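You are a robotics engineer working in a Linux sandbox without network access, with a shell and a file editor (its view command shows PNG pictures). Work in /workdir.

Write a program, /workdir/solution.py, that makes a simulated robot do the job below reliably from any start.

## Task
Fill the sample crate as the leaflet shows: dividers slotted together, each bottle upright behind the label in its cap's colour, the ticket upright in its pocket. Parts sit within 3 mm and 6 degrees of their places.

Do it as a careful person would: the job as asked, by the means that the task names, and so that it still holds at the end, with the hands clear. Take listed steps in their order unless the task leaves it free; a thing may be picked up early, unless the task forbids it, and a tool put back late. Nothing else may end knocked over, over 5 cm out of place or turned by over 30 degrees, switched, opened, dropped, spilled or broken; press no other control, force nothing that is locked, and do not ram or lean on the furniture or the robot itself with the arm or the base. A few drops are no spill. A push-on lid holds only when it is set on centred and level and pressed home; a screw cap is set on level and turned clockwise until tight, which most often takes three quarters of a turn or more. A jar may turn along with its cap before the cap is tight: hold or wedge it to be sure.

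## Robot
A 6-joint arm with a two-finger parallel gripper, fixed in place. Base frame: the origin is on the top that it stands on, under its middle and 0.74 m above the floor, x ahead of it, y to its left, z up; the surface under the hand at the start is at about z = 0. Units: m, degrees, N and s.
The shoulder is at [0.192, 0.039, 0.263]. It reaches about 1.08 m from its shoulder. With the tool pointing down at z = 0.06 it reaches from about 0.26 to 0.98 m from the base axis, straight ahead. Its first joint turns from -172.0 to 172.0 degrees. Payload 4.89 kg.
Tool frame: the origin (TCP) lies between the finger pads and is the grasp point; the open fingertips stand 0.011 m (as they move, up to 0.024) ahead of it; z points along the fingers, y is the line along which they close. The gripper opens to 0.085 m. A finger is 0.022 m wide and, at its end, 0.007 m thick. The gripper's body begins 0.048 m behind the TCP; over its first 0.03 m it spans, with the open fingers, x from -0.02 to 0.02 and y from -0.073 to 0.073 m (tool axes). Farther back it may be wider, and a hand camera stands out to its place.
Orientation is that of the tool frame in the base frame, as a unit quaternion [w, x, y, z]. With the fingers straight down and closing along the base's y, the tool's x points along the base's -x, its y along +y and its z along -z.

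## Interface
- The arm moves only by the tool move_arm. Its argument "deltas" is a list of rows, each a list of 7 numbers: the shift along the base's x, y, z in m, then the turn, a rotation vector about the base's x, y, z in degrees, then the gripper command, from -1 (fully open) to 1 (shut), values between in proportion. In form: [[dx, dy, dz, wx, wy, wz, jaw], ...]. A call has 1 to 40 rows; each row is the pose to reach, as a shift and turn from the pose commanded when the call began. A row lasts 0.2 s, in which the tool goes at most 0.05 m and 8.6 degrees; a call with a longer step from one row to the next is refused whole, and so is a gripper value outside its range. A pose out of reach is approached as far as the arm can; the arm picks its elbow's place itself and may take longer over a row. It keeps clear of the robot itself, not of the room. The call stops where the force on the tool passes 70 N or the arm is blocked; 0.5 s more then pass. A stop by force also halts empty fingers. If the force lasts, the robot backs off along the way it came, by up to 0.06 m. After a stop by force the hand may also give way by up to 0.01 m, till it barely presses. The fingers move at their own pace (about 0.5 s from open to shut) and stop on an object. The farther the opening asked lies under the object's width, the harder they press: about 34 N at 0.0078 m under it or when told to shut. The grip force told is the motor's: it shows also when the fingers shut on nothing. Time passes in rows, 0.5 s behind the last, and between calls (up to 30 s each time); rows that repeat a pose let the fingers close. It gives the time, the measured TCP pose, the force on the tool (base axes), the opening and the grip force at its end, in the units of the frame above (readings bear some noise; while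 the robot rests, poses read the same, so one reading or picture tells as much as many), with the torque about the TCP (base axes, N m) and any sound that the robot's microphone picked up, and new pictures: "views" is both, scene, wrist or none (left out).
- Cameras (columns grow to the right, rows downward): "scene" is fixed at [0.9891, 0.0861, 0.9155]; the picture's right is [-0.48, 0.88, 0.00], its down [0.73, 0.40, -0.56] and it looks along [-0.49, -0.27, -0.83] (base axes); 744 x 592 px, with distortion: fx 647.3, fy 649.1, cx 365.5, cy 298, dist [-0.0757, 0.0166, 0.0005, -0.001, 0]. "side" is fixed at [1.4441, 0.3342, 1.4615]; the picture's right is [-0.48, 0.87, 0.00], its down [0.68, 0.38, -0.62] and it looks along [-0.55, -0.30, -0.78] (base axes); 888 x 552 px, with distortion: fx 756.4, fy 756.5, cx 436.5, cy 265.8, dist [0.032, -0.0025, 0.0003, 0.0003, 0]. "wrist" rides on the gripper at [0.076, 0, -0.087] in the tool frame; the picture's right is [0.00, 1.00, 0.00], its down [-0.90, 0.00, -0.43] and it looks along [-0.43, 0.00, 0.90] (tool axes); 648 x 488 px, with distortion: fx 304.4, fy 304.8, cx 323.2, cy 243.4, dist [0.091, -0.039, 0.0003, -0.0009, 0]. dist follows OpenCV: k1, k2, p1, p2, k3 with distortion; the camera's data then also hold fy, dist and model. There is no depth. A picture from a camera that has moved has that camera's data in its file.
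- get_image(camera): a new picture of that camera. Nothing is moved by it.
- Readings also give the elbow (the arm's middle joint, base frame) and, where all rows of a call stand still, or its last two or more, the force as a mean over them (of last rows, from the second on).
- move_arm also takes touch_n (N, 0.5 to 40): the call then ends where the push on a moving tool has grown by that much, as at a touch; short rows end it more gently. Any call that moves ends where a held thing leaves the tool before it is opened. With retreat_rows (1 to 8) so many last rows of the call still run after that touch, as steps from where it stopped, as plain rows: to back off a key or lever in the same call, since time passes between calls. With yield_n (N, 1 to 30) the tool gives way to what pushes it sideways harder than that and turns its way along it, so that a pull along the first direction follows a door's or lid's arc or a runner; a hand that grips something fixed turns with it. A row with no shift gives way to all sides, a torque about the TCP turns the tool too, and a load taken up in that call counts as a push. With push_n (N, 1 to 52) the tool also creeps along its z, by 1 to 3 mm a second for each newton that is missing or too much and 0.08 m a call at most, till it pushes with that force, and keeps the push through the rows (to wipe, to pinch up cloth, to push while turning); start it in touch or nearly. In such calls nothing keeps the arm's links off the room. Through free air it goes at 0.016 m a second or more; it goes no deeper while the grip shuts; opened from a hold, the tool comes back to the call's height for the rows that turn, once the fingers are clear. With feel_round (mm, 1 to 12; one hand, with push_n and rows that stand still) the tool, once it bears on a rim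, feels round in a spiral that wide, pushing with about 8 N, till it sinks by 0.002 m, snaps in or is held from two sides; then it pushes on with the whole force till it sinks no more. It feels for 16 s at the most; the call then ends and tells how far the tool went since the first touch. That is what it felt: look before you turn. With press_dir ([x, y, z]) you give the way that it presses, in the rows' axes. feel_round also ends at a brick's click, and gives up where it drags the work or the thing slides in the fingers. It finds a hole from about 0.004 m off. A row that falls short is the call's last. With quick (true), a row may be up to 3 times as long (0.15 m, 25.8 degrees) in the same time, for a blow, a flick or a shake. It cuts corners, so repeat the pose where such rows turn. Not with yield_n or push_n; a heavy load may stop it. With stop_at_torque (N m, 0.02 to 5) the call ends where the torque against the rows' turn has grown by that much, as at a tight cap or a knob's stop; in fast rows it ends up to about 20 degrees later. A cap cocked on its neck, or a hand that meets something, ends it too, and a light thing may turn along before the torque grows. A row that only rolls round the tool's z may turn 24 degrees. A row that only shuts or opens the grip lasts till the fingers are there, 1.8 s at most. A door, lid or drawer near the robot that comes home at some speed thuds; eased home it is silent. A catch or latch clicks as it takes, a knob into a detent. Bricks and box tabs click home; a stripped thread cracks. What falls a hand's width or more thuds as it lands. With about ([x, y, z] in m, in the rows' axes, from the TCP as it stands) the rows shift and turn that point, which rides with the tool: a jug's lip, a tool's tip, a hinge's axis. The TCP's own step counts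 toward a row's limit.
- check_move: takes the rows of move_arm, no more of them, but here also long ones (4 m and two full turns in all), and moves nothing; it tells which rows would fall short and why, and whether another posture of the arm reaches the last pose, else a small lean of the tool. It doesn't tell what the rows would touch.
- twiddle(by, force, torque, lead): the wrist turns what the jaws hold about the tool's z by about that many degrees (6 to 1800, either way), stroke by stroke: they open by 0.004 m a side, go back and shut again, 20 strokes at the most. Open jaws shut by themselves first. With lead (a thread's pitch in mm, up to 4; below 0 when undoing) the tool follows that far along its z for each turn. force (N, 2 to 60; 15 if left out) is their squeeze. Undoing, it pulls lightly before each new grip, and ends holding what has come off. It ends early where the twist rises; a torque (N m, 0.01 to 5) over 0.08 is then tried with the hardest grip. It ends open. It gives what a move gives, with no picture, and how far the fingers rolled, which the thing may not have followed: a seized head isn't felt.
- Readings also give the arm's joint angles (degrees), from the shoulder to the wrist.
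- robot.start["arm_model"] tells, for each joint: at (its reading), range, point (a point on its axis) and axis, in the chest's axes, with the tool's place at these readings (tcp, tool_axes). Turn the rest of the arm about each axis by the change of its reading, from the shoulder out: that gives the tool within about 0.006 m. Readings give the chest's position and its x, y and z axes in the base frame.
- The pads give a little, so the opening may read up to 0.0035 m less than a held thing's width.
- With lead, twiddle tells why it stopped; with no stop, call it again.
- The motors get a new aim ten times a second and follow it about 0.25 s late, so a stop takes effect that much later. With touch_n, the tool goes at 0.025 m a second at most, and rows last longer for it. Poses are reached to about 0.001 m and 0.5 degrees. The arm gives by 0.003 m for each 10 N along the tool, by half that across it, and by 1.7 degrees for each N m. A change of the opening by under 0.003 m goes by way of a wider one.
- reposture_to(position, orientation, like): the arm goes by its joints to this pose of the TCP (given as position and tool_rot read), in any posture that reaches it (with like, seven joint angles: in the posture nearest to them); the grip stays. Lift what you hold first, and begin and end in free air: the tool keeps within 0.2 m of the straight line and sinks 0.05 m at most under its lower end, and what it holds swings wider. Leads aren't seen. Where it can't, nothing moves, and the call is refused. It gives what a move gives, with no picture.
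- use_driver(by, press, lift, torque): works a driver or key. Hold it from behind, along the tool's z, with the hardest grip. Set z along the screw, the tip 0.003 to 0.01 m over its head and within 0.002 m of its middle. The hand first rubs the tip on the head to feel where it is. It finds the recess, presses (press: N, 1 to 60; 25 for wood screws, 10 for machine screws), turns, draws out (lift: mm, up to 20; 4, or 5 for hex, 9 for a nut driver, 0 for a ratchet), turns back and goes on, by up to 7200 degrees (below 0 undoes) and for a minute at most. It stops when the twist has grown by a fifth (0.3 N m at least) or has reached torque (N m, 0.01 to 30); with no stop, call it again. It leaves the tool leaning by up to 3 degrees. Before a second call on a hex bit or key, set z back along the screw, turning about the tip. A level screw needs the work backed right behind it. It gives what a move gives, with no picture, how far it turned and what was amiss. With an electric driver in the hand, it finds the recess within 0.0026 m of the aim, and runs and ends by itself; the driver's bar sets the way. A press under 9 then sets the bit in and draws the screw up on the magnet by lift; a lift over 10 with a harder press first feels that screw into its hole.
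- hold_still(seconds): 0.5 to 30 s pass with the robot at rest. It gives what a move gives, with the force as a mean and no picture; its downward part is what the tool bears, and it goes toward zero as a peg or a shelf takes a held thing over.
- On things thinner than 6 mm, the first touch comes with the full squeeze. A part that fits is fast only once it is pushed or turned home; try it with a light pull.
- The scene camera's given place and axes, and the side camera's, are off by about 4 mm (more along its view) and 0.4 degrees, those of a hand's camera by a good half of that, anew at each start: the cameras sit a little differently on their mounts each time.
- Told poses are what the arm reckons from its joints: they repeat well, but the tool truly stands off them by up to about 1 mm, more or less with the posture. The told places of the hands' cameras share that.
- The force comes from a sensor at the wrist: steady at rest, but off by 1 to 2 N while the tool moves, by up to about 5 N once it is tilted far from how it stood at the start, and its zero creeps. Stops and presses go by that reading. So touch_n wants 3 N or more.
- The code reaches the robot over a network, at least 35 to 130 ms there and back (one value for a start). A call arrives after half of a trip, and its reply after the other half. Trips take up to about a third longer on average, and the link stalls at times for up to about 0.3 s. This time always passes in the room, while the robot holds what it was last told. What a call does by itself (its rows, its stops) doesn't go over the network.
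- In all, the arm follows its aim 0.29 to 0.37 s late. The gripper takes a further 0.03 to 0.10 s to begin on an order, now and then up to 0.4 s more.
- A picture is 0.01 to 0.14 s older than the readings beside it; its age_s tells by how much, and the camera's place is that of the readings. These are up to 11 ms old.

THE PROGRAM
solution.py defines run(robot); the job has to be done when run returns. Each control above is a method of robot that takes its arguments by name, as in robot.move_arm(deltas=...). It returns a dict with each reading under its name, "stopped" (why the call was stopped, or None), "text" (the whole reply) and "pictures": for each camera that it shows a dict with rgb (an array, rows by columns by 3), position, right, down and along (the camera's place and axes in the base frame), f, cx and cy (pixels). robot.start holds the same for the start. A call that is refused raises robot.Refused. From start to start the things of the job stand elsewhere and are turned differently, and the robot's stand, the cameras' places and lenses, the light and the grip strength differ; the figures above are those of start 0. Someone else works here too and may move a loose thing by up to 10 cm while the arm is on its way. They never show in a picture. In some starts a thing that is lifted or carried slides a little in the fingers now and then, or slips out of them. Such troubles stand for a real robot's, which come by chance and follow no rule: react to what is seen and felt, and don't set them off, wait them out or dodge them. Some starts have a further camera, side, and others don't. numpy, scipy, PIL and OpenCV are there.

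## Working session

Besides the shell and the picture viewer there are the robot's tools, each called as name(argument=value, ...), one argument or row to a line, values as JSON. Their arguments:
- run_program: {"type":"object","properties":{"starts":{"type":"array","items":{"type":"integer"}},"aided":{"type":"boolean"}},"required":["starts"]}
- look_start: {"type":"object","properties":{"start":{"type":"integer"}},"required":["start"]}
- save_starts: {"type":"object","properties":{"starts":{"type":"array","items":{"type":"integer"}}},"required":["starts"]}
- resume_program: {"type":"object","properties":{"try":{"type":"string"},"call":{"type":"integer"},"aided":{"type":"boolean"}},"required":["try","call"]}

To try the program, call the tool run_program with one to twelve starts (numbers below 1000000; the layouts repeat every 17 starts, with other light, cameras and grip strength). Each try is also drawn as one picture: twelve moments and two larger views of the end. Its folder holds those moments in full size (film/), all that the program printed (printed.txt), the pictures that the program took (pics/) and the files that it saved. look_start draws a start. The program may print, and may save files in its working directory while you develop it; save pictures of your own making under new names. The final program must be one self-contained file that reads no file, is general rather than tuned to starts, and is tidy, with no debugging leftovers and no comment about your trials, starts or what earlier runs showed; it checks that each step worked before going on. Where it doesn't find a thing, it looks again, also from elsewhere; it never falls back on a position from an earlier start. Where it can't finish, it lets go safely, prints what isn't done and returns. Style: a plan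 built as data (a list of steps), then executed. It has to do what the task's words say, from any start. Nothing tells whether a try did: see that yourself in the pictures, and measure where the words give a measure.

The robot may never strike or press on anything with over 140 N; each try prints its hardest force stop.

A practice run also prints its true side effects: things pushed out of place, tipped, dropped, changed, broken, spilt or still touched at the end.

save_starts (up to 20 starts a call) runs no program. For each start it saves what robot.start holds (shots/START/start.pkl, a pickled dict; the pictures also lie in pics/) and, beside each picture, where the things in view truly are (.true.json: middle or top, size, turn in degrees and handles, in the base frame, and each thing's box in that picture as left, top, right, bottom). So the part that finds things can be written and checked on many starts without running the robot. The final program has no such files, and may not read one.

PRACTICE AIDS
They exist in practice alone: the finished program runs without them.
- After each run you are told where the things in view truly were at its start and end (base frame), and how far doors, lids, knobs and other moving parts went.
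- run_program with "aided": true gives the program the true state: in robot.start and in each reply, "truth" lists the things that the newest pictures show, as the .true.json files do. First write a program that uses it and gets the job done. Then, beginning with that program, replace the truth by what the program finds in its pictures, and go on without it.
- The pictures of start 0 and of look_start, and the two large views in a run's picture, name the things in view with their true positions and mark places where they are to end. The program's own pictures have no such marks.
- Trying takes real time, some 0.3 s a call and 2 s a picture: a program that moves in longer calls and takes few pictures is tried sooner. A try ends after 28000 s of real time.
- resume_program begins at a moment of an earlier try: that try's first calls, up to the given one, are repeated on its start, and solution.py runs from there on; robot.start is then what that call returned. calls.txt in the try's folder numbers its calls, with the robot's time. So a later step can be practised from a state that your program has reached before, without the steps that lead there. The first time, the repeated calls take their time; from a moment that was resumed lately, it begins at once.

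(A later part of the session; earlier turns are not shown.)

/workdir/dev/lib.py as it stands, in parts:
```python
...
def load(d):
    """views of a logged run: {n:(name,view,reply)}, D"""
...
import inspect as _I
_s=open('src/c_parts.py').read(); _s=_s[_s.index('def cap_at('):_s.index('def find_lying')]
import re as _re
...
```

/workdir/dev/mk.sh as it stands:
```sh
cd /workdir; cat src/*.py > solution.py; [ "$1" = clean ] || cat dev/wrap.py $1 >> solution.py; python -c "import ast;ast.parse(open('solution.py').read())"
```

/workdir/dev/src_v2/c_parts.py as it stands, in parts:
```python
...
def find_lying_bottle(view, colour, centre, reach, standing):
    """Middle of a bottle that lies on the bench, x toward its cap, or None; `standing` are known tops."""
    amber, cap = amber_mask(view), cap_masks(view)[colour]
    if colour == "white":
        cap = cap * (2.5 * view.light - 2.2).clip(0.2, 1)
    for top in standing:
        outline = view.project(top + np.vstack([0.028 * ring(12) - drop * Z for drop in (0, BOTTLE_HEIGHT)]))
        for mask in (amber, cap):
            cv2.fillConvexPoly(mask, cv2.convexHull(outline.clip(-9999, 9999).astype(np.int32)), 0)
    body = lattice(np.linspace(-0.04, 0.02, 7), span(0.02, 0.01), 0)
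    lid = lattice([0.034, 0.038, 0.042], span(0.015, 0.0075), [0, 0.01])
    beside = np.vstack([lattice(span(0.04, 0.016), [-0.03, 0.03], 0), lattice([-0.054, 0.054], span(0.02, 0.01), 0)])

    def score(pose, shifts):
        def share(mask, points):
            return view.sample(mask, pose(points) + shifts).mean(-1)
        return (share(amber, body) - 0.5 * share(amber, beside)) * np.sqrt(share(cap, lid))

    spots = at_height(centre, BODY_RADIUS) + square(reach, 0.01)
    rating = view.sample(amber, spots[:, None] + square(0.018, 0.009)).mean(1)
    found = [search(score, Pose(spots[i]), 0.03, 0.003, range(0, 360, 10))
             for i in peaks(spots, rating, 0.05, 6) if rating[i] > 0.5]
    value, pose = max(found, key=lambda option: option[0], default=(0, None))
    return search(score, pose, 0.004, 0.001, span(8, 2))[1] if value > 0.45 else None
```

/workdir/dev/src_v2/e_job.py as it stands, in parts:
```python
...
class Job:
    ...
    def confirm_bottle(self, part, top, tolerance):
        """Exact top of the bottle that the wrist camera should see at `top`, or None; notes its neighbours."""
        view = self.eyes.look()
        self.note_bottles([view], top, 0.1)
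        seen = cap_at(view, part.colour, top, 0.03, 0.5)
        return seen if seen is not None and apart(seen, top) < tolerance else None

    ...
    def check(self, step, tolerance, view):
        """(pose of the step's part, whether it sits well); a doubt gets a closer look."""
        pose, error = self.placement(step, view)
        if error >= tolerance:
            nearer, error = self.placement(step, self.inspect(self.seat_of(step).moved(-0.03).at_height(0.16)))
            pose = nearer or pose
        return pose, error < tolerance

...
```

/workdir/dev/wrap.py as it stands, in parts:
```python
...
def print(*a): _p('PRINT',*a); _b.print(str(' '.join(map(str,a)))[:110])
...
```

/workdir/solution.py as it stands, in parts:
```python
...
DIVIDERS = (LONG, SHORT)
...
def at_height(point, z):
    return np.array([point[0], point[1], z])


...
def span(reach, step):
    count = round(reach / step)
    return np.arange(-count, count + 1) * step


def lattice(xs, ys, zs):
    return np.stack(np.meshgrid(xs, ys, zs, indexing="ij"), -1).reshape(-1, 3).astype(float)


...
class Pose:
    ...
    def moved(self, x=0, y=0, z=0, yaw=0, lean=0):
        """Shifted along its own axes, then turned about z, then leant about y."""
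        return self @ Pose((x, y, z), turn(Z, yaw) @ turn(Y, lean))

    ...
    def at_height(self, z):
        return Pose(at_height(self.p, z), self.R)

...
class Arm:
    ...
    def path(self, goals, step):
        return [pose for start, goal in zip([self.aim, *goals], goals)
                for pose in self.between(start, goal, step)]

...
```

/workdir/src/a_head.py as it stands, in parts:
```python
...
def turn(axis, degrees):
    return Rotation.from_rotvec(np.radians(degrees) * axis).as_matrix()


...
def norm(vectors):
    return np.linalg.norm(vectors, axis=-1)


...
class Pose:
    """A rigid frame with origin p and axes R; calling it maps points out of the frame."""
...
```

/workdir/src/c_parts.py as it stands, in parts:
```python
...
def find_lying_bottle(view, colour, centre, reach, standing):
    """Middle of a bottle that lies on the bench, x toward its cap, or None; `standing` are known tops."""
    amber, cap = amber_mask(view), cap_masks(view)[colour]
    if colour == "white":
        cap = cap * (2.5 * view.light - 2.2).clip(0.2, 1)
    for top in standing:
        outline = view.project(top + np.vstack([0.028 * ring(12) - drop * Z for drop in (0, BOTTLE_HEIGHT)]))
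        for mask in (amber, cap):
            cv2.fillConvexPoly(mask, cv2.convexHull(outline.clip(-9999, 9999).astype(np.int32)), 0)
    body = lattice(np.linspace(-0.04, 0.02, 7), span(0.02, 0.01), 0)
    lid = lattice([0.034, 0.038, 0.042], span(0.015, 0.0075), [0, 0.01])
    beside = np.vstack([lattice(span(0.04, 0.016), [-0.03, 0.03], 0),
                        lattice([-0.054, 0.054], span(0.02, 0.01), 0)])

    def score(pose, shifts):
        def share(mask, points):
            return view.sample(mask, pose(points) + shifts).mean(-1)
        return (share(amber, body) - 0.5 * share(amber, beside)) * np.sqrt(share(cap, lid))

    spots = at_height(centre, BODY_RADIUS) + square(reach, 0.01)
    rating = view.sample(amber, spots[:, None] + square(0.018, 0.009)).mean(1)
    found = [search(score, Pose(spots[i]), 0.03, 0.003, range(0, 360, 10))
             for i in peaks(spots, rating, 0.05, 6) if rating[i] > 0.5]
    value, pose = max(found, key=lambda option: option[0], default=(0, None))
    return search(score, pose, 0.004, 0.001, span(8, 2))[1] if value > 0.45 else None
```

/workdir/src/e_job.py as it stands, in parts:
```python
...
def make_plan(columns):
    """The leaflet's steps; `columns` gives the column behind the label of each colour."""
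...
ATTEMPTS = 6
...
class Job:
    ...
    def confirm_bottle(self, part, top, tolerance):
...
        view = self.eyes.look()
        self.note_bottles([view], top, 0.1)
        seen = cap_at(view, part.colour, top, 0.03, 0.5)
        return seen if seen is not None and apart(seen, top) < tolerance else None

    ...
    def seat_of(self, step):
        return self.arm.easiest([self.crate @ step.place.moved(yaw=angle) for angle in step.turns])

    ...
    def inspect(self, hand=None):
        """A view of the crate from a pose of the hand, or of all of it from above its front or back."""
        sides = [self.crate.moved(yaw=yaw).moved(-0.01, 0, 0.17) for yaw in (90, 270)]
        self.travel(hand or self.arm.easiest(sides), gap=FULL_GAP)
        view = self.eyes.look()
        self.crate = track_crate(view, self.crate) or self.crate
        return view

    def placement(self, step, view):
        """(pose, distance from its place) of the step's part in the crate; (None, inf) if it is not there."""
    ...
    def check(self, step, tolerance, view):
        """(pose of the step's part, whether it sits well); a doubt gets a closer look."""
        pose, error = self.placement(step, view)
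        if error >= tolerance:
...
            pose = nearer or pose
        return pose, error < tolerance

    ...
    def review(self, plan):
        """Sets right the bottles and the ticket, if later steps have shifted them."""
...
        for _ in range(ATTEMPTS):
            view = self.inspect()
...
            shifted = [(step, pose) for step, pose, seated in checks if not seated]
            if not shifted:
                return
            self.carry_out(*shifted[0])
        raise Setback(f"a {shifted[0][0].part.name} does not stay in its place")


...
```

```bash
cd /workdir && grep -n "^LONG\|^SHORT\|^AIM" src/*.py && grep -n "plate.raised(part.grip)" src/e_job.py && python - <<'E'
import sys; sys.path.append('dev'); from ed import ed
ed('c_parts.py','''    beside = np.vstack([lattice(span(0.04, 0.016), [-0.03, 0.03], 0), lattice([-0.054, 0.054], span(0.02, 0.01), 0)])
''','''    beside = np.vstack([lattice(span(0.04, 0.016), [-0.03, 0.03], 0),
                        lattice([-0.054, 0.054], span(0.02, 0.01), 0)])
''')
ed('e_job.py','''"""Exact top of the bottle that the wrist camera should see at `top`, or None; notes its neighbours."""''',
'''"""Exact top of the bottle that should stand at `top`, or None; notes its neighbours."""''',
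'''            nearer, error = self.placement(step, self.inspect(self.seat_of(step).moved(-0.03).at_height(0.16)))
''','''            view = self.inspect(self.seat_of(step).moved(-0.03).at_height(0.16))
            nearer, error = self.placement(step, view)
''',
'''        for _ in range(ATTEMPTS):
            view = self.inspect()
            checks = [(step, *self.check(step, TOLERANCE, view)) for step in plan if step.part not in DIVIDERS]
''','''        loose = [step for step in plan if step.part not in DIVIDERS]
        for _ in range(ATTEMPTS):
            view = self.inspect()
            checks = [(step, *self.check(step, TOLERANCE, view)) for step in loose]
''')
E
sh dev/mk.sh clean; python dev/lint.py; cd /tmp/sm && python -c "exec(open('/workdir/solution.py').read())" && echo OK; cd /workdir; rm -rf dev/src_v3; cp -r src dev/src_v3; grep -n "truth\|open(\|DEV\|pickle" solution.py
```

```text
src/a_head.py:32:LONG = Part("long divider", 0.167, 0.003, 0.062, 0.067, -0.009)
src/a_head.py:33:SHORT = Part("short divider", 0.155, 0.003, 0.062, 0.067, -0.009)
src/e_job.py:33:AIM, TOLERANCE = 0.0018, 0.0024  # a part's distance from its place: striven for, and put up with
183:                self.pick(part, plate, plate.raised(part.grip), 0.015)
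UNDEF top colour
unused local match_crate rough
unused local misfit new_crate
unused local misfit new_mount
unused local calibrate window
unused local plate_ends view
unused local plate_ends edge
unused local amber_below toward
unused local find_bottles least
unused local path step
unused local clearance but
unused local forget_bottle top
unused local known_bottle colour
unused local hands_at point
unused local body_grasp lying
unused local touch_down spot
unused local touch_down rest
unused local review view
long lines [] 1288
OK
```

View /workdir/runs/019_start38/film.png

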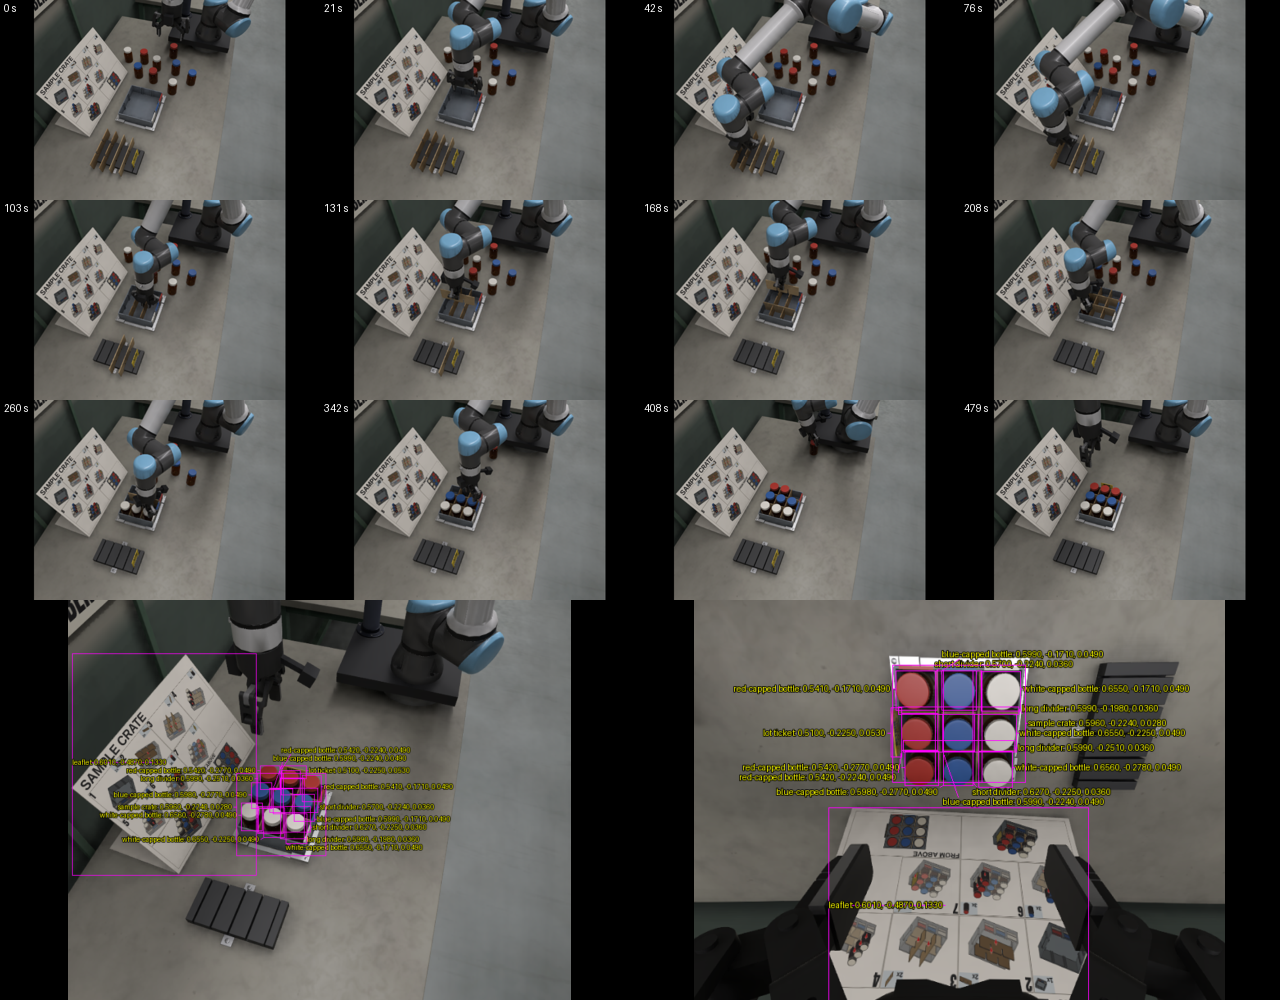

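run_program(
  starts=[102,103,104,105,106,107,108,109,110],
)

```text
start 102: the program ran to its end; ended at 465 s after 299 calls; force stops 0; side effects: none; picture: runs/020_start102/film.png
truly, at the start (base frame, m): long divider middle [0.81, -0.325, 0.036], turned -180.0 degrees; short divider middle [0.81, -0.245, 0.036], turned -180.0 degrees; long divider middle [0.81, -0.365, 0.036], turned -180.0 degrees; short divider middle [0.81, -0.285, 0.037], turned 180.0 degrees; lot ticket middle [0.81, -0.206, 0.04], turned -180.0 degrees; white-capped bottle middle [0.275, -0.274, 0.044], turned -20.0 degrees; white-capped bottle middle [0.473, -0.077, 0.044], turned 149.0 degrees; white-capped bottle middle [0.224, -0.451, 0.044], turned 104.0 degrees; blue-capped bottle middle [0.335, -0.107, 0.044], turned -100.0 degrees; blue-capped bottle middle [0.392, -0.364, 0.044], turned 64.0 degrees; blue-capped bottle middle [0.26, -0.186, 0.044], turned -129.0 degrees; red-capped bottle middle [0.374, -0.243, 0.044], turned -88.0 degrees; red-capped bottle middle [0.317, -0.403, 0.044], turned 88.0 degrees; red-capped bottle middle [0.175, -0.255, 0.044], turned -7.0 degrees; sample crate middle [0.547, -0.275, 0.028], turned -180.0 degrees
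truly, at the end (base frame, m): long divider middle [0.549, -0.301, 0.036], turned 180.0 degrees; short divider middle [0.521, -0.274, 0.036], turned 90.0 degrees; long divider middle [0.549, -0.248, 0.036], turned -180.0 degrees; short divider middle [0.578, -0.274, 0.036], turned 90.0 degrees; lot ticket middle [0.46, -0.275, 0.053], turned 90.0 degrees; white-capped bottle middle [0.607, -0.275, 0.049], turned 57.0 degrees; white-capped bottle middle [0.607, -0.329, 0.049], turned -179.0 degrees; white-capped bottle middle [0.607, -0.221, 0.049], turned -163.0 degrees; blue-capped bottle middle [0.549, -0.274, 0.049], turned -53.0 degrees; blue-capped bottle middle [0.55, -0.327, 0.049], turned 127.0 degrees; blue-capped bottle middle [0.549, -0.221, 0.049], turned -67.0 degrees; red-capped bottle middle [0.493, -0.328, 0.049], turned -26.0 degrees; red-capped bottle middle [0.493, -0.275, 0.049], turned 165.0 degrees; red-capped bottle middle [0.493, -0.22, 0.049], turned 71.0 degrees; sample crate middle [0.546, -0.274, 0.028], turned -180.0 degrees; leaflet middle [0.615, -0.546, 0.133], turned -178.0 degrees

start 103: the program ran to its end; ended at 477 s after 313 calls; force stops 0; side effects: none; picture: runs/020_start103/film.png
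truly, at the start (base frame, m): long divider middle [0.325, -0.29, 0.036], turned -90.0 degrees; short divider middle [0.245, -0.29, 0.036], turned -90.0 degrees; long divider middle [0.365, -0.29, 0.036], turned -90.0 degrees; short divider middle [0.285, -0.29, 0.037], turned -90.0 degrees; lot ticket middle [0.206, -0.29, 0.04], turned -90.0 degrees; white-capped bottle middle [0.274, -0.825, 0.044], turned 70.0 degrees; white-capped bottle middle [0.167, -0.739, 0.044], turned -73.0 degrees; white-capped bottle middle [0.406, -0.924, 0.044], turned -142.0 degrees; blue-capped bottle middle [0.076, -0.797, 0.044], turned -6.0 degrees; blue-capped bottle middle [0.353, -0.726, 0.044], turned 148.0 degrees; blue-capped bottle middle [0.154, -0.845, 0.044], turned -57.0 degrees; red-capped bottle middle [0.25, -0.721, 0.044], turned 43.0 degrees; red-capped bottle middle [0.351, -0.815, 0.044], turned -167.0 degrees; red-capped bottle middle [0.26, -0.915, 0.044], turned 125.0 degrees; leaflet middle [0.505, -0.64, 0.133], turned -88.0 degrees; sample crate middle [0.275, -0.553, 0.028], turned -90.0 degrees
truly, at the end (base frame, m): long divider middle [0.3, -0.55, 0.036], turned -90.0 degrees; short divider middle [0.274, -0.522, 0.036], turned 0.0 degrees; long divider middle [0.248, -0.55, 0.036], turned -90.0 degrees; short divider middle [0.274, -0.579, 0.036], turned 0.0 degrees; lot ticket middle [0.274, -0.638, 0.053], turned 0.0 degrees; white-capped bottle middle [0.274, -0.492, 0.049], turned 24.0 degrees; white-capped bottle middle [0.328, -0.493, 0.049], turned -105.0 degrees; white-capped bottle middle [0.221, -0.492, 0.049], turned -144.0 degrees; blue-capped bottle middle [0.274, -0.55, 0.049], turned -38.0 degrees; blue-capped bottle middle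 [0.327, -0.551, 0.049], turned 102.0 degrees; blue-capped bottle middle [0.22, -0.55, 0.049], turned -89.0 degrees; red-capped bottle middle [0.328, -0.608, 0.049], turned -4.0 degrees; red-capped bottle middle [0.275, -0.607, 0.049], turned 146.0 degrees; red-capped bottle middle [0.22, -0.606, 0.049], turned 123.0 degrees; sample crate middle [0.274, -0.553, 0.028], turned -90.0 degrees; leaflet middle [0.505, -0.64, 0.133], turned -88.0 degrees

start 104: the program ran to its end; ended at 470 s after 304 calls; force stops 0; side effects: none; picture: runs/020_start104/film.png
truly, at the start (base frame, m): long divider middle [0.86, -0.275, 0.036], turned -180.0 degrees; short divider middle [0.86, -0.195, 0.036], turned -180.0 degrees; long divider middle [0.86, -0.315, 0.036], turned -180.0 degrees; short divider middle [0.86, -0.235, 0.037], turned 180.0 degrees; lot ticket middle [0.86, -0.156, 0.04], turned -180.0 degrees; white-capped bottle middle [0.326, -0.222, 0.044], turned -18.0 degrees; white-capped bottle middle [0.493, -0.039, 0.044], turned -176.0 degrees; white-capped bottle middle [0.33, -0.434, 0.044], turned 134.0 degrees; blue-capped bottle middle [0.238, -0.154, 0.044], turned -92.0 degrees; blue-capped bottle middle [0.41, -0.3, 0.044], turned 67.0 degrees; blue-capped bottle middle [0.419, -0.111, 0.044], turned -174.0 degrees; red-capped bottle middle [0.419, -0.22, 0.044], turned -49.0 degrees; red-capped bottle middle [0.284, -0.317, 0.044], turned 108.0 degrees; red-capped bottle middle [0.243, -0.226, 0.044], turned 18.0 degrees; leaflet middle [0.615, -0.473, 0.133], turned -176.0 degrees
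truly, at the end (base frame, m): long divider middle [0.599, -0.251, 0.036], turned 180.0 degrees; short divider middle [0.571, -0.224, 0.036], turned 90.0 degrees; long divider middle [0.599, -0.198, 0.036], turned 180.0 degrees; short divider middle [0.628, -0.225, 0.036], turned 90.0 degrees; lot ticket middle [0.51, -0.224, 0.053], turned 90.0 degrees; white-capped bottle middle [0.657, -0.225, 0.049], turned 58.0 degrees; white-capped bottle middle [0.657, -0.279, 0.049], turned -145.0 degrees; white-capped bottle middle [0.657, -0.173, 0.049], turned -105.0 degrees; blue-capped bottle middle [0.6, -0.171, 0.049], turned -46.0 degrees; blue-capped bottle middle [0.6, -0.278, 0.049], turned 129.0 degrees; blue-capped bottle middle [0.6, -0.224, 0.049], turned -127.0 degrees; red-capped bottle middle [0.543, -0.278, 0.049], turned 13.0 degrees; red-capped bottle middle [0.542, -0.223, 0.049], turned 49.0 degrees; red-capped bottle middle [0.543, -0.17, 0.049], turned 109.0 degrees; sample crate middle [0.596, -0.224, 0.028], turned 180.0 degrees; leaflet middle [0.615, -0.473, 0.133], turned -176.0 degrees

start 105: the program ran to its end; ended at 518 s after 318 calls; force stops 0; side effects: none; picture: runs/020_start105/film.png
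truly, at the start (base frame, m): long divider middle [0.802, 0.414, 0.036], turned -135.0 degrees; short divider middle [0.746, 0.471, 0.036], turned -135.0 degrees; long divider middle [0.83, 0.386, 0.036], turned -135.0 degrees; short divider middle [0.774, 0.442, 0.037], turned -135.0 degrees; lot ticket middle [0.718, 0.498, 0.04], turned -135.0 degrees; white-capped bottle middle [0.388, 0.072, 0.044], turned 25.0 degrees; white-capped bottle middle [0.351, 0.314, 0.044], turned -145.0 degrees; white-capped bottle middle [0.421, -0.086, 0.044], turned -38.0 degrees; blue-capped bottle middle [0.261, 0.161, 0.044], turned -49.0 degrees; blue-capped bottle middle [0.502, 0.062, 0.044], turned 79.0 degrees; blue-capped bottle middle [0.4, 0.21, 0.044], turned -56.0 degrees; red-capped bottle middle [0.463, 0.168, 0.044], turned -17.0 degrees; red-capped bottle middle [0.528, -0.034, 0.044], turned 177.0 degrees; red-capped bottle middle [0.326, 0.006, 0.044], turned 48.0 degrees; leaflet middle [0.832, 0.161, 0.133], turned -136.0 degrees
truly, at the end (base frame, m): long divider middle [0.601, 0.247, 0.036], turned -135.0 degrees; short divider middle [0.562, 0.245, 0.036], turned 135.0 degrees; long divider middle [0.564, 0.284, 0.036], turned -135.0 degrees; short divider middle [0.603, 0.286, 0.036], turned 135.0 degrees; lot ticket middle [0.518, 0.202, 0.053], turned 135.0 degrees; white-capped bottle middle [0.623, 0.307, 0.049], turned 48.0 degrees; white-capped bottle middle [0.661, 0.269, 0.049], turned -112.0 degrees; white-capped bottle middle [0.584, 0.345, 0.049], turned 47.0 degrees; blue-capped bottle middle [0.544, 0.304, 0.049], turned -43.0 degrees; blue-capped bottle middle [0.583, 0.266, 0.049], turned 141.0 degrees; blue-capped bottle middle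 [0.62, 0.227, 0.049], turned -9.0 degrees; red-capped bottle middle [0.579, 0.189, 0.049], turned 45.0 degrees; red-capped bottle middle [0.543, 0.226, 0.049], turned -106.0 degrees; red-capped bottle middle [0.504, 0.263, 0.049], turned 96.0 degrees; sample crate middle [0.58, 0.263, 0.028], turned -135.0 degrees; leaflet middle [0.832, 0.161, 0.133], turned -136.0 degrees
white-capped bottle: it is not in the fingers

start 106: the program ran to its end; ended at 473 s after 285 calls; force stops 0; side effects: none; picture: runs/020_start106/film.png
truly, at the start (base frame, m): long divider middle [0.86, -0.275, 0.036], turned 180.0 degrees; short divider middle [0.86, -0.195, 0.036], turned 180.0 degrees; long divider middle [0.86, -0.315, 0.036], turned 180.0 degrees; short divider middle [0.86, -0.235, 0.037], turned 180.0 degrees; lot ticket middle [0.86, -0.156, 0.04], turned 180.0 degrees; white-capped bottle middle [0.325, -0.232, 0.044], turned -9.0 degrees; white-capped bottle middle [0.457, -0.109, 0.044], turned -47.0 degrees; white-capped bottle middle [0.307, -0.408, 0.044], turned 113.0 degrees; blue-capped bottle middle [0.368, -0.029, 0.044], turned -113.0 degrees; blue-capped bottle middle [0.403, -0.311, 0.044], turned -28.0 degrees; blue-capped bottle middle [0.324, -0.124, 0.044], turned -120.0 degrees; red-capped bottle middle [0.415, -0.224, 0.044], turned -66.0 degrees; red-capped bottle middle [0.294, -0.315, 0.044], turned 81.0 degrees; red-capped bottle middle [0.201, -0.169, 0.044], turned -2.0 degrees; leaflet middle [0.601, -0.487, 0.133], turned 177.0 degrees; sample crate middle [0.597, -0.225, 0.028], turned 180.0 degrees
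truly, at the end (base frame, m): long divider middle [0.6, -0.252, 0.036], turned 180.0 degrees; short divider middle [0.572, -0.225, 0.036], turned 90.0 degrees; long divider middle [0.6, -0.198, 0.036], turned 180.0 degrees; short divider middle [0.628, -0.225, 0.036], turned 90.0 degrees; lot ticket middle [0.51, -0.225, 0.053], turned 90.0 degrees; white-capped bottle middle [0.658, -0.226, 0.049], turned 68.0 degrees; white-capped bottle middle [0.657, -0.279, 0.049], turned -1.0 degrees; white-capped bottle middle [0.657, -0.172, 0.049], turned -155.0 degrees; blue-capped bottle middle [0.601, -0.172, 0.049], turned -67.0 degrees; blue-capped bottle middle [0.6, -0.278, 0.049], turned 49.0 degrees; blue-capped bottle middle [0.601, -0.226, 0.049], turned -58.0 degrees; red-capped bottle middle [0.544, -0.278, 0.049], turned -4.0 degrees; red-capped bottle middle [0.543, -0.225, 0.049], turned 158.0 degrees; red-capped bottle middle [0.544, -0.17, 0.049], turned 149.0 degrees; sample crate middle [0.597, -0.225, 0.028], turned 180.0 degrees; leaflet middle [0.601, -0.487, 0.133], turned 177.0 degrees

start 107: the program ran to its end; ended at 482 s after 314 calls; force stops 0; side effects: none; picture: runs/020_start107/film.png
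truly, at the start (base frame, m): long divider middle [0.86, -0.275, 0.036], turned -180.0 degrees; short divider middle [0.86, -0.195, 0.036], turned -180.0 degrees; long divider middle [0.86, -0.315, 0.036], turned -180.0 degrees; short divider middle [0.86, -0.235, 0.037], turned 180.0 degrees; lot ticket middle [0.86, -0.156, 0.04], turned -180.0 degrees; white-capped bottle middle [0.325, -0.224, 0.044], turned -20.0 degrees; white-capped bottle middle [0.51, -0.013, 0.044], turned 145.0 degrees; white-capped bottle middle [0.225, -0.389, 0.044], turned 120.0 degrees; blue-capped bottle middle [0.322, -0.034, 0.044], turned -81.0 degrees; blue-capped bottle middle [0.434, -0.301, 0.044], turned 62.0 degrees; blue-capped bottle middle [0.411, -0.096, 0.044], turned -129.0 degrees; red-capped bottle middle [0.412, -0.181, 0.044], turned -67.0 degrees; red-capped bottle middle [0.271, -0.311, 0.044], turned 80.0 degrees; red-capped bottle middle [0.308, -0.118, 0.044], turned 34.0 degrees
truly, at the end (base frame, m): long divider middle [0.601, -0.252, 0.036], turned 180.0 degrees; short divider middle [0.572, -0.226, 0.036], turned 90.0 degrees; long divider middle [0.601, -0.199, 0.036], turned 180.0 degrees; short divider middle [0.629, -0.226, 0.036], turned 90.0 degrees; lot ticket middle [0.509, -0.225, 0.053], turned 90.0 degrees; white-capped bottle middle [0.659, -0.227, 0.049], turned 56.0 degrees; white-capped bottle middle [0.658, -0.279, 0.049], turned 177.0 degrees; white-capped bottle middle [0.658, -0.174, 0.049], turned -133.0 degrees; blue-capped bottle middle [0.601, -0.172, 0.049], turned -67.0 degrees; blue-capped bottle middle [0.6, -0.278, 0.049], turned 124.0 degrees; blue-capped bottle middle [0.6, -0.226, 0.049], turned -82.0 degrees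; red-capped bottle middle [0.544, -0.279, 0.049], turned -5.0 degrees; red-capped bottle middle [0.545, -0.171, 0.049], turned 163.0 degrees; red-capped bottle middle [0.544, -0.225, 0.049], turned 80.0 degrees; sample crate middle [0.597, -0.225, 0.028], turned 180.0 degrees; leaflet middle [0.516, -0.48, 0.133], turned 174.0 degrees

start 108: the program ran to its end; ended at 505 s after 316 calls; force stops 0; side effects: none; picture: runs/020_start108/film.png
truly, at the start (base frame, m): long divider middle [0.81, -0.325, 0.036], turned -180.0 degrees; short divider middle [0.81, -0.245, 0.036], turned -180.0 degrees; long divider middle [0.81, -0.365, 0.036], turned -180.0 degrees; short divider middle [0.81, -0.285, 0.037], turned 180.0 degrees; lot ticket middle [0.81, -0.206, 0.04], turned -180.0 degrees; white-capped bottle middle [0.275, -0.274, 0.044], turned -20.0 degrees; white-capped bottle middle [0.376, -0.198, 0.044], turned 177.0 degrees; white-capped bottle middle [0.158, -0.422, 0.044], turned -94.0 degrees; blue-capped bottle middle [0.196, -0.17, 0.044], turned -106.0 degrees; blue-capped bottle middle [0.404, -0.348, 0.044], turned 86.0 degrees; blue-capped bottle middle [0.288, -0.145, 0.044], turned -131.0 degrees; red-capped bottle middle [0.37, -0.274, 0.044], turned -43.0 degrees; red-capped bottle middle [0.289, -0.356, 0.044], turned 76.0 degrees; red-capped bottle middle [0.189, -0.331, 0.044], turned -178.0 degrees; leaflet middle [0.549, -0.528, 0.133], turned 174.0 degrees; sample crate middle [0.547, -0.275, 0.028], turned -180.0 degrees
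truly, at the end (base frame, m): long divider middle [0.551, -0.301, 0.036], turned 180.0 degrees; short divider middle [0.522, -0.274, 0.036], turned 90.0 degrees; long divider middle [0.551, -0.248, 0.036], turned -180.0 degrees; short divider middle [0.579, -0.275, 0.036], turned 90.0 degrees; lot ticket middle [0.459, -0.275, 0.053], turned 90.0 degrees; white-capped bottle middle [0.609, -0.274, 0.049], turned 57.0 degrees; white-capped bottle middle [0.609, -0.327, 0.049], turned -122.0 degrees; white-capped bottle middle [0.608, -0.221, 0.049], turned -2.0 degrees; blue-capped bottle middle [0.551, -0.22, 0.049], turned 46.0 degrees; blue-capped bottle middle [0.552, -0.327, 0.049], turned -178.0 degrees; blue-capped bottle middle [0.552, -0.274, 0.049], turned -85.0 degrees; red-capped bottle middle [0.495, -0.327, 0.049], turned 20.0 degrees; red-capped bottle middle [0.494, -0.275, 0.049], turned 146.0 degrees; red-capped bottle middle [0.494, -0.221, 0.049], turned -87.0 degrees; sample crate middle [0.547, -0.274, 0.028], turned -180.0 degrees; leaflet middle [0.549, -0.528, 0.133], turned 174.0 degrees

start 109: the program ran to its end; ended at 465 s after 299 calls; force stops 0; side effects: none; picture: runs/020_start109/film.png
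truly, at the start (base frame, m): long divider middle [0.81, -0.325, 0.036], turned 180.0 degrees; short divider middle [0.81, -0.245, 0.036], turned 180.0 degrees; long divider middle [0.81, -0.365, 0.036], turned 180.0 degrees; short divider middle [0.81, -0.285, 0.037], turned 180.0 degrees; lot ticket middle [0.81, -0.206, 0.04], turned 180.0 degrees; white-capped bottle middle [0.275, -0.274, 0.044], turned -20.0 degrees; white-capped bottle middle [0.48, -0.084, 0.044], turned 178.0 degrees; white-capped bottle middle [0.268, -0.447, 0.044], turned 152.0 degrees; blue-capped bottle middle [0.269, -0.106, 0.044], turned -120.0 degrees; blue-capped bottle middle [0.349, -0.355, 0.044], turned -87.0 degrees; blue-capped bottle middle [0.385, -0.178, 0.044], turned -102.0 degrees; red-capped bottle middle [0.357, -0.253, 0.044], turned -68.0 degrees; red-capped bottle middle [0.25, -0.368, 0.044], turned 95.0 degrees; red-capped bottle middle [0.208, -0.194, 0.044], turned 13.0 degrees; sample crate middle [0.547, -0.275, 0.028], turned 180.0 degrees
truly, at the end (base frame, m): long divider middle [0.549, -0.301, 0.036], turned 180.0 degrees; short divider middle [0.521, -0.275, 0.036], turned 90.0 degrees; long divider middle [0.549, -0.248, 0.036], turned 180.0 degrees; short divider middle [0.577, -0.275, 0.036], turned 90.0 degrees; lot ticket middle [0.459, -0.276, 0.053], turned 90.0 degrees; white-capped bottle middle [0.606, -0.275, 0.049], turned 57.0 degrees; white-capped bottle middle [0.607, -0.328, 0.049], turned -149.0 degrees; white-capped bottle middle [0.606, -0.222, 0.049], turned -130.0 degrees; blue-capped bottle middle [0.549, -0.223, 0.049], turned -88.0 degrees; blue-capped bottle middle [0.548, -0.275, 0.049], turned -9.0 degrees; blue-capped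 bottle middle [0.549, -0.329, 0.049], turned -55.0 degrees; red-capped bottle middle [0.492, -0.328, 0.049], turned -6.0 degrees; red-capped bottle middle [0.492, -0.275, 0.049], turned 169.0 degrees; red-capped bottle middle [0.493, -0.22, 0.049], turned 29.0 degrees; sample crate middle [0.546, -0.275, 0.028], turned -180.0 degrees; leaflet middle [0.582, -0.524, 0.133], turned 172.0 degrees

start 110: the program ran to its end; ended at 450 s after 284 calls; force stops 0; side effects: none; picture: runs/020_start110/film.png
truly, at the start (base frame, m): long divider middle [0.435, 0.025, 0.036], turned -45.0 degrees; short divider middle [0.378, -0.032, 0.036], turned -45.0 degrees; long divider middle [0.463, 0.053, 0.036], turned -45.0 degrees; short divider middle [0.406, -0.004, 0.037], turned -45.0 degrees; lot ticket middle [0.351, -0.059, 0.04], turned -45.0 degrees; white-capped bottle middle [0.777, -0.39, 0.044], turned 115.0 degrees; white-capped bottle middle [0.575, -0.406, 0.044], turned -31.0 degrees; white-capped bottle middle [0.87, -0.264, 0.044], turned -64.0 degrees; blue-capped bottle middle [0.727, -0.571, 0.044], turned 22.0 degrees; blue-capped bottle middle [0.766, -0.249, 0.044], turned -154.0 degrees; blue-capped bottle middle [0.735, -0.47, 0.044], turned -40.0 degrees; red-capped bottle middle [0.651, -0.357, 0.044], turned 63.0 degrees; red-capped bottle middle [0.837, -0.337, 0.044], turned -125.0 degrees; red-capped bottle middle [0.84, -0.442, 0.044], turned 172.0 degrees; sample crate middle [0.586, -0.197, 0.028], turned -45.0 degrees
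truly, at the end (base frame, m): long divider middle [0.601, -0.176, 0.036], turned -45.0 degrees; short divider middle [0.603, -0.215, 0.036], turned 45.0 degrees; long divider middle [0.563, -0.213, 0.036], turned -45.0 degrees; short divider middle [0.562, -0.174, 0.036], turned 45.0 degrees; lot ticket middle [0.646, -0.259, 0.053], turned 45.0 degrees; white-capped bottle middle [0.543, -0.155, 0.049], turned 67.0 degrees; white-capped bottle middle [0.582, -0.116, 0.049], turned -63.0 degrees; white-capped bottle middle [0.505, -0.192, 0.049], turned -111.0 degrees; blue-capped bottle middle [0.545, -0.232, 0.049], turned -11.0 degrees; blue-capped bottle middle [0.621, -0.158, 0.049], turned 159.0 degrees; blue-capped bottle middle [0.584, -0.195, 0.049], turned -72.0 degrees; red-capped bottle middle [0.661, -0.197, 0.049], turned 30.0 degrees; red-capped bottle middle [0.623, -0.235, 0.049], turned -172.0 degrees; red-capped bottle middle [0.584, -0.274, 0.049], turned 139.0 degrees; sample crate middle [0.585, -0.197, 0.028], turned -45.0 degrees; leaflet middle [0.715, 0.026, 0.133], turned -48.0 degrees
```

```bash
cd /workdir && ls runs/020_start102 runs/020_start102/film; cat runs/020_start102/printed.txt | cut -c1-300
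```

```text
runs/020_start102:
calls.txt
film
film.png
pics
printed.txt
solution.py

runs/020_start102/film:
00_0s.png
01_23s.png
02_48s.png
03_75s.png
04_100s.png
05_132s.png
06_166s.png
07_207s.png
08_257s.png
09_309s.png
10_386s.png
11_465s.png
```

```bash
cd /workdir && cat > dev/ends.txt <<'E'
102 546 -274 180 | 549 -301 521 -274 549 -248 578 -274 460 -275 607 -275 607 -329 607 -221 549 -274 550 -327 549 -221 493 -328 493 -275 493 -220
103 274 -553 -90 | 300 -550 274 -522 248 -550 274 -579 274 -638 274 -492 328 -493 221 -492 274 -550 327 -551 220 -550 328 -608 275 -607 220 -606
104 596 -224 180 | 599 -251 571 -224 599 -198 628 -225 510 -224 657 -225 657 -279 657 -173 600 -171 600 -278 600 -224 543 -278 542 -223 543 -170
105 580 263 -135 | 601 247 562 245 564 284 603 286 518 202 623 307 661 269 584 345 544 304 583 266 620 227 579 189 543 226 504 263
106 597 -225 180 | 600 -252 572 -225 600 -198 628 -225 510 -225 658 -226 657 -279 657 -172 601 -172 600 -278 601 -226 544 -278 543 -225 544 -170
107 597 -225 180 | 601 -252 572 -226 601 -199 629 -226 509 -225 659 -227 658 -279 658 -174 601 -172 600 -278 600 -226 544 -279 545 -171 544 -225
108 547 -274 180 | 551 -301 522 -274 551 -248 579 -275 459 -275 609 -274 609 -327 608 -221 551 -220 552 -327 552 -274 495 -327 494 -275 494 -221
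109 546 -275 180 | 549 -301 521 -275 549 -248 577 -275 459 -276 606 -275 607 -328 606 -222 549 -223 548 -275 549 -329 492 -328 492 -275 493 -220
110 585 -197 -45 | 601 -176 603 -215 563 -213 562 -174 646 -259 543 -155 582 -116 505 -192 545 -232 621 -158 584 -195 661 -197 623 -235 584 -274
E
cat > dev/ends.py <<'E'
from lib import *
names=['long','short','long','short','ticket']+['white']*3+['blue']*3+['red']*3
plan=make_plan(dict(white=-.057,blue=0,red=.057))
for l in open('dev/ends.txt'):
    a,b=l.split('|'); s,x,y,yaw=map(float,a.split()); P=np.array(b.split(),float).reshape(-1,2)/1000
    C=Pose((x/1000,y/1000,0),turn(Z,yaw)).moved(-.0035); w={}
    for st in plan:
        e=min(norm(p-C(st.place.p)[:2]) for n,p in zip(names,P) if n in st.part.name); k=st.part.name.split()[-1]
        w[k]=max(w.get(k,0),round(float(e)*1000,1))
    print(int(s),w)
E
python dev/ends.py; cat runs/020_start105/printed.txt; sed -n '100,175p' runs/020_start105/calls.txt | cut -c1-110; ls runs/020_start105/pics | head -150 | tr '\n' ' '
```

```text
102 {'divider': 0.7, 'bottle': 2.1, 'ticket': 1.3}
103 {'divider': 1.0, 'bottle': 1.8, 'ticket': 1.8}
104 {'divider': 1.0, 'bottle': 2.1, 'ticket': 0.8}
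105 {'divider': 0.5, 'bottle': 2.2, 'ticket': 0.7}
106 {'divider': 1.0, 'bottle': 2.1, 'ticket': 0.2}
107 {'divider': 1.0, 'bottle': 2.5, 'ticket': 1.2}
108 {'divider': 1.0, 'bottle': 1.5, 'ticket': 1.6}
109 {'divider': 1.0, 'bottle': 2.1, 'ticket': 1.0}
110 {'divider': 0.8, 'bottle': 2.4, 'ticket': 0.7}
white-capped bottle: it is not in the fingers
100 185.1 s get_image
101 185.5 s check_move
102 188.5 s move_arm
103 188.7 s get_image
104 190.0 s move_arm
105 190.1 s get_image
106 191.3 s move_arm
107 193.3 s move_arm
108 195.4 s move_arm
109 196.6 s move_arm
110 199.9 s move_arm
111 200.0 s get_image
112 201.2 s move_arm
113 206.3 s move_arm
114 207.5 s move_arm
115 209.1 s move_arm
116 211.9 s move_arm
117 212.1 s get_image
118 212.4 s check_move
119 215.5 s move_arm
120 215.6 s get_image
121 216.9 s move_arm
122 217.0 s get_image
123 218.2 s move_arm
124 220.2 s move_arm
125 221.6 s move_arm
126 223.2 s move_arm
127 225.9 s move_arm
128 226.0 s get_image
129 226.3 s get_image
130 226.6 s get_image
131 231.3 s move_arm
132 231.4 s get_image
133 234.1 s move_arm
134 234.2 s get_image
135 234.6 s check_move
136 237.8 s move_arm
137 238.0 s get_image
138 239.3 s move_arm
139 239.4 s get_image
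140 240.5 s move_arm
141 242.6 s move_arm
142 244.5 s move_arm
143 245.7 s move_arm
144 248.9 s move_arm
145 249.0 s get_image
146 250.3 s move_arm
147 255.3 s move_arm
148 256.6 s move_arm
149 258.1 s move_arm
150 261.0 s move_arm
151 261.1 s get_image
152 261.5 s check_move
153 265.1 s move_arm
154 265.2 s get_image
155 266.5 s move_arm
156 266.7 s get_image
157 267.8 s move_arm
158 269.8 s move_arm
159 271.9 s move_arm
160 273.1 s move_arm
161 277.4 s move_arm
162 277.5 s get_image
163 279.0 s move_arm
164 284.0 s move_arm
165 285.2 s move_arm
166 286.8 s move_arm
167 289.6 s move_arm
168 289.7 s get_image
169 290.1 s check_move
170 292.7 s move_arm
171 292.8 s get_image
172 294.1 s move_arm
173 294.2 s get_image
174 295.3 s move_arm
175 297.3 s move_arm
000_scene.json 000_scene.png 000_side.json 000_side.png 000_wrist.json 000_wrist.png 002_scene.json 002_scene.png 005_wrist.json 005_wrist.png 009_wrist.json 009_wrist.png 011_wrist.json 011_wrist.png 014_wrist.json 014_wrist.png 016_wrist.json 016_wrist.png 019_wrist.json 019_wrist.png 021_wrist.json 021_wrist.png 022_scene.json 022_scene.png 027_wrist.json 027_wrist.png 029_wrist.json 029_wrist.png 035_wrist.json 035_wrist.png 038_wrist.json 038_wrist.png 050_wrist.json 050_wrist.png 052_wrist.json 052_wrist.png 055_wrist.json 055_wrist.png 061_wrist.json 061_wrist.png 063_wrist.json 063_wrist.png 076_wrist.json 076_wrist.png 078_wrist.json 078_wrist.png 084_wrist.json 084_wrist.png 087_wrist.json 087_wrist.png 099_wrist.json 099_wrist.png 102_wrist.json 102_wrist.png 104_wrist.json 104_wrist.png 110_wrist.json 110_wrist.png 112_wrist.json 112_wrist.png 124_wrist.json 124_wrist.png 128_wrist.json 128_wrist.png 130_wrist.json 130_wrist.png 137_wrist.json 137_wrist.png 144_wrist.json 144_wrist.png 147_wrist.json 147_wrist.png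 149_wrist.json 149_wrist.png 156_scene.json 156_scene.png 157_side.json 157_side.png 158_wrist.json 158_wrist.png 160_wrist.json 160_wrist.png 162_wrist.json 162_wrist.png 165_wrist.json 165_wrist.png 168_wrist.json 168_wrist.png 174_wrist.json 174_wrist.png 181_wrist.json 181_wrist.png 184_wrist.json 184_wrist.png 186_wrist.json 186_wrist.png 193_wrist.json 193_wrist.png 200_wrist.json 200_wrist.png 203_wrist.json 203_wrist.png 205_wrist.json 205_wrist.png 212_wrist.json 212_wrist.png 218_wrist.json 218_wrist.png 222_wrist.json 222_wrist.png 224_wrist.json 224_wrist.png 230_wrist.json 230_wrist.png 237_wrist.json 237_wrist.png 240_wrist.json 240_wrist.png 242_wrist.json 242_wrist.png 247_scene.json 247_scene.png 255_wrist.json 255_wrist.png 257_wrist.json 257_wrist.png 264_wrist.json 264_wrist.png 270_wrist.json 270_wrist.png 273_wrist.json 273_wrist.png 276_wrist.json 276_wrist.png 282_wrist.json 282_wrist.png 289_wrist.json 289_wrist.png 292_wrist.json 292_wrist.png 294_wrist.json 294_wrist.png 300_wrist.json 300_wrist.png 307_wrist.json 307_wrist.png 310_wrist.json 310_wrist.png 312_wrist.json 312_wrist.png 
```

```bash
cd /workdir && python - <<'E'
import cv2,numpy as np
ims=[cv2.resize(cv2.imread(f'runs/020_start105/pics/{n}.png'),(432,325)) for n in '147_wrist 149_wrist 156_scene 158_wrist 165_wrist 168_wrist'.split()]
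cv2.imwrite('v/a.png',np.vstack([np.hstack(ims[:3]),np.hstack(ims[3:])]))
import json
for n in ('149','168'): print(json.load(open(f'runs/020_start105/pics/{n}_wrist.json'))['position'])
E
```

```text
[0.3681, 0.1459, 0.2077]
[0.3113, 0.153, 0.2079]
```

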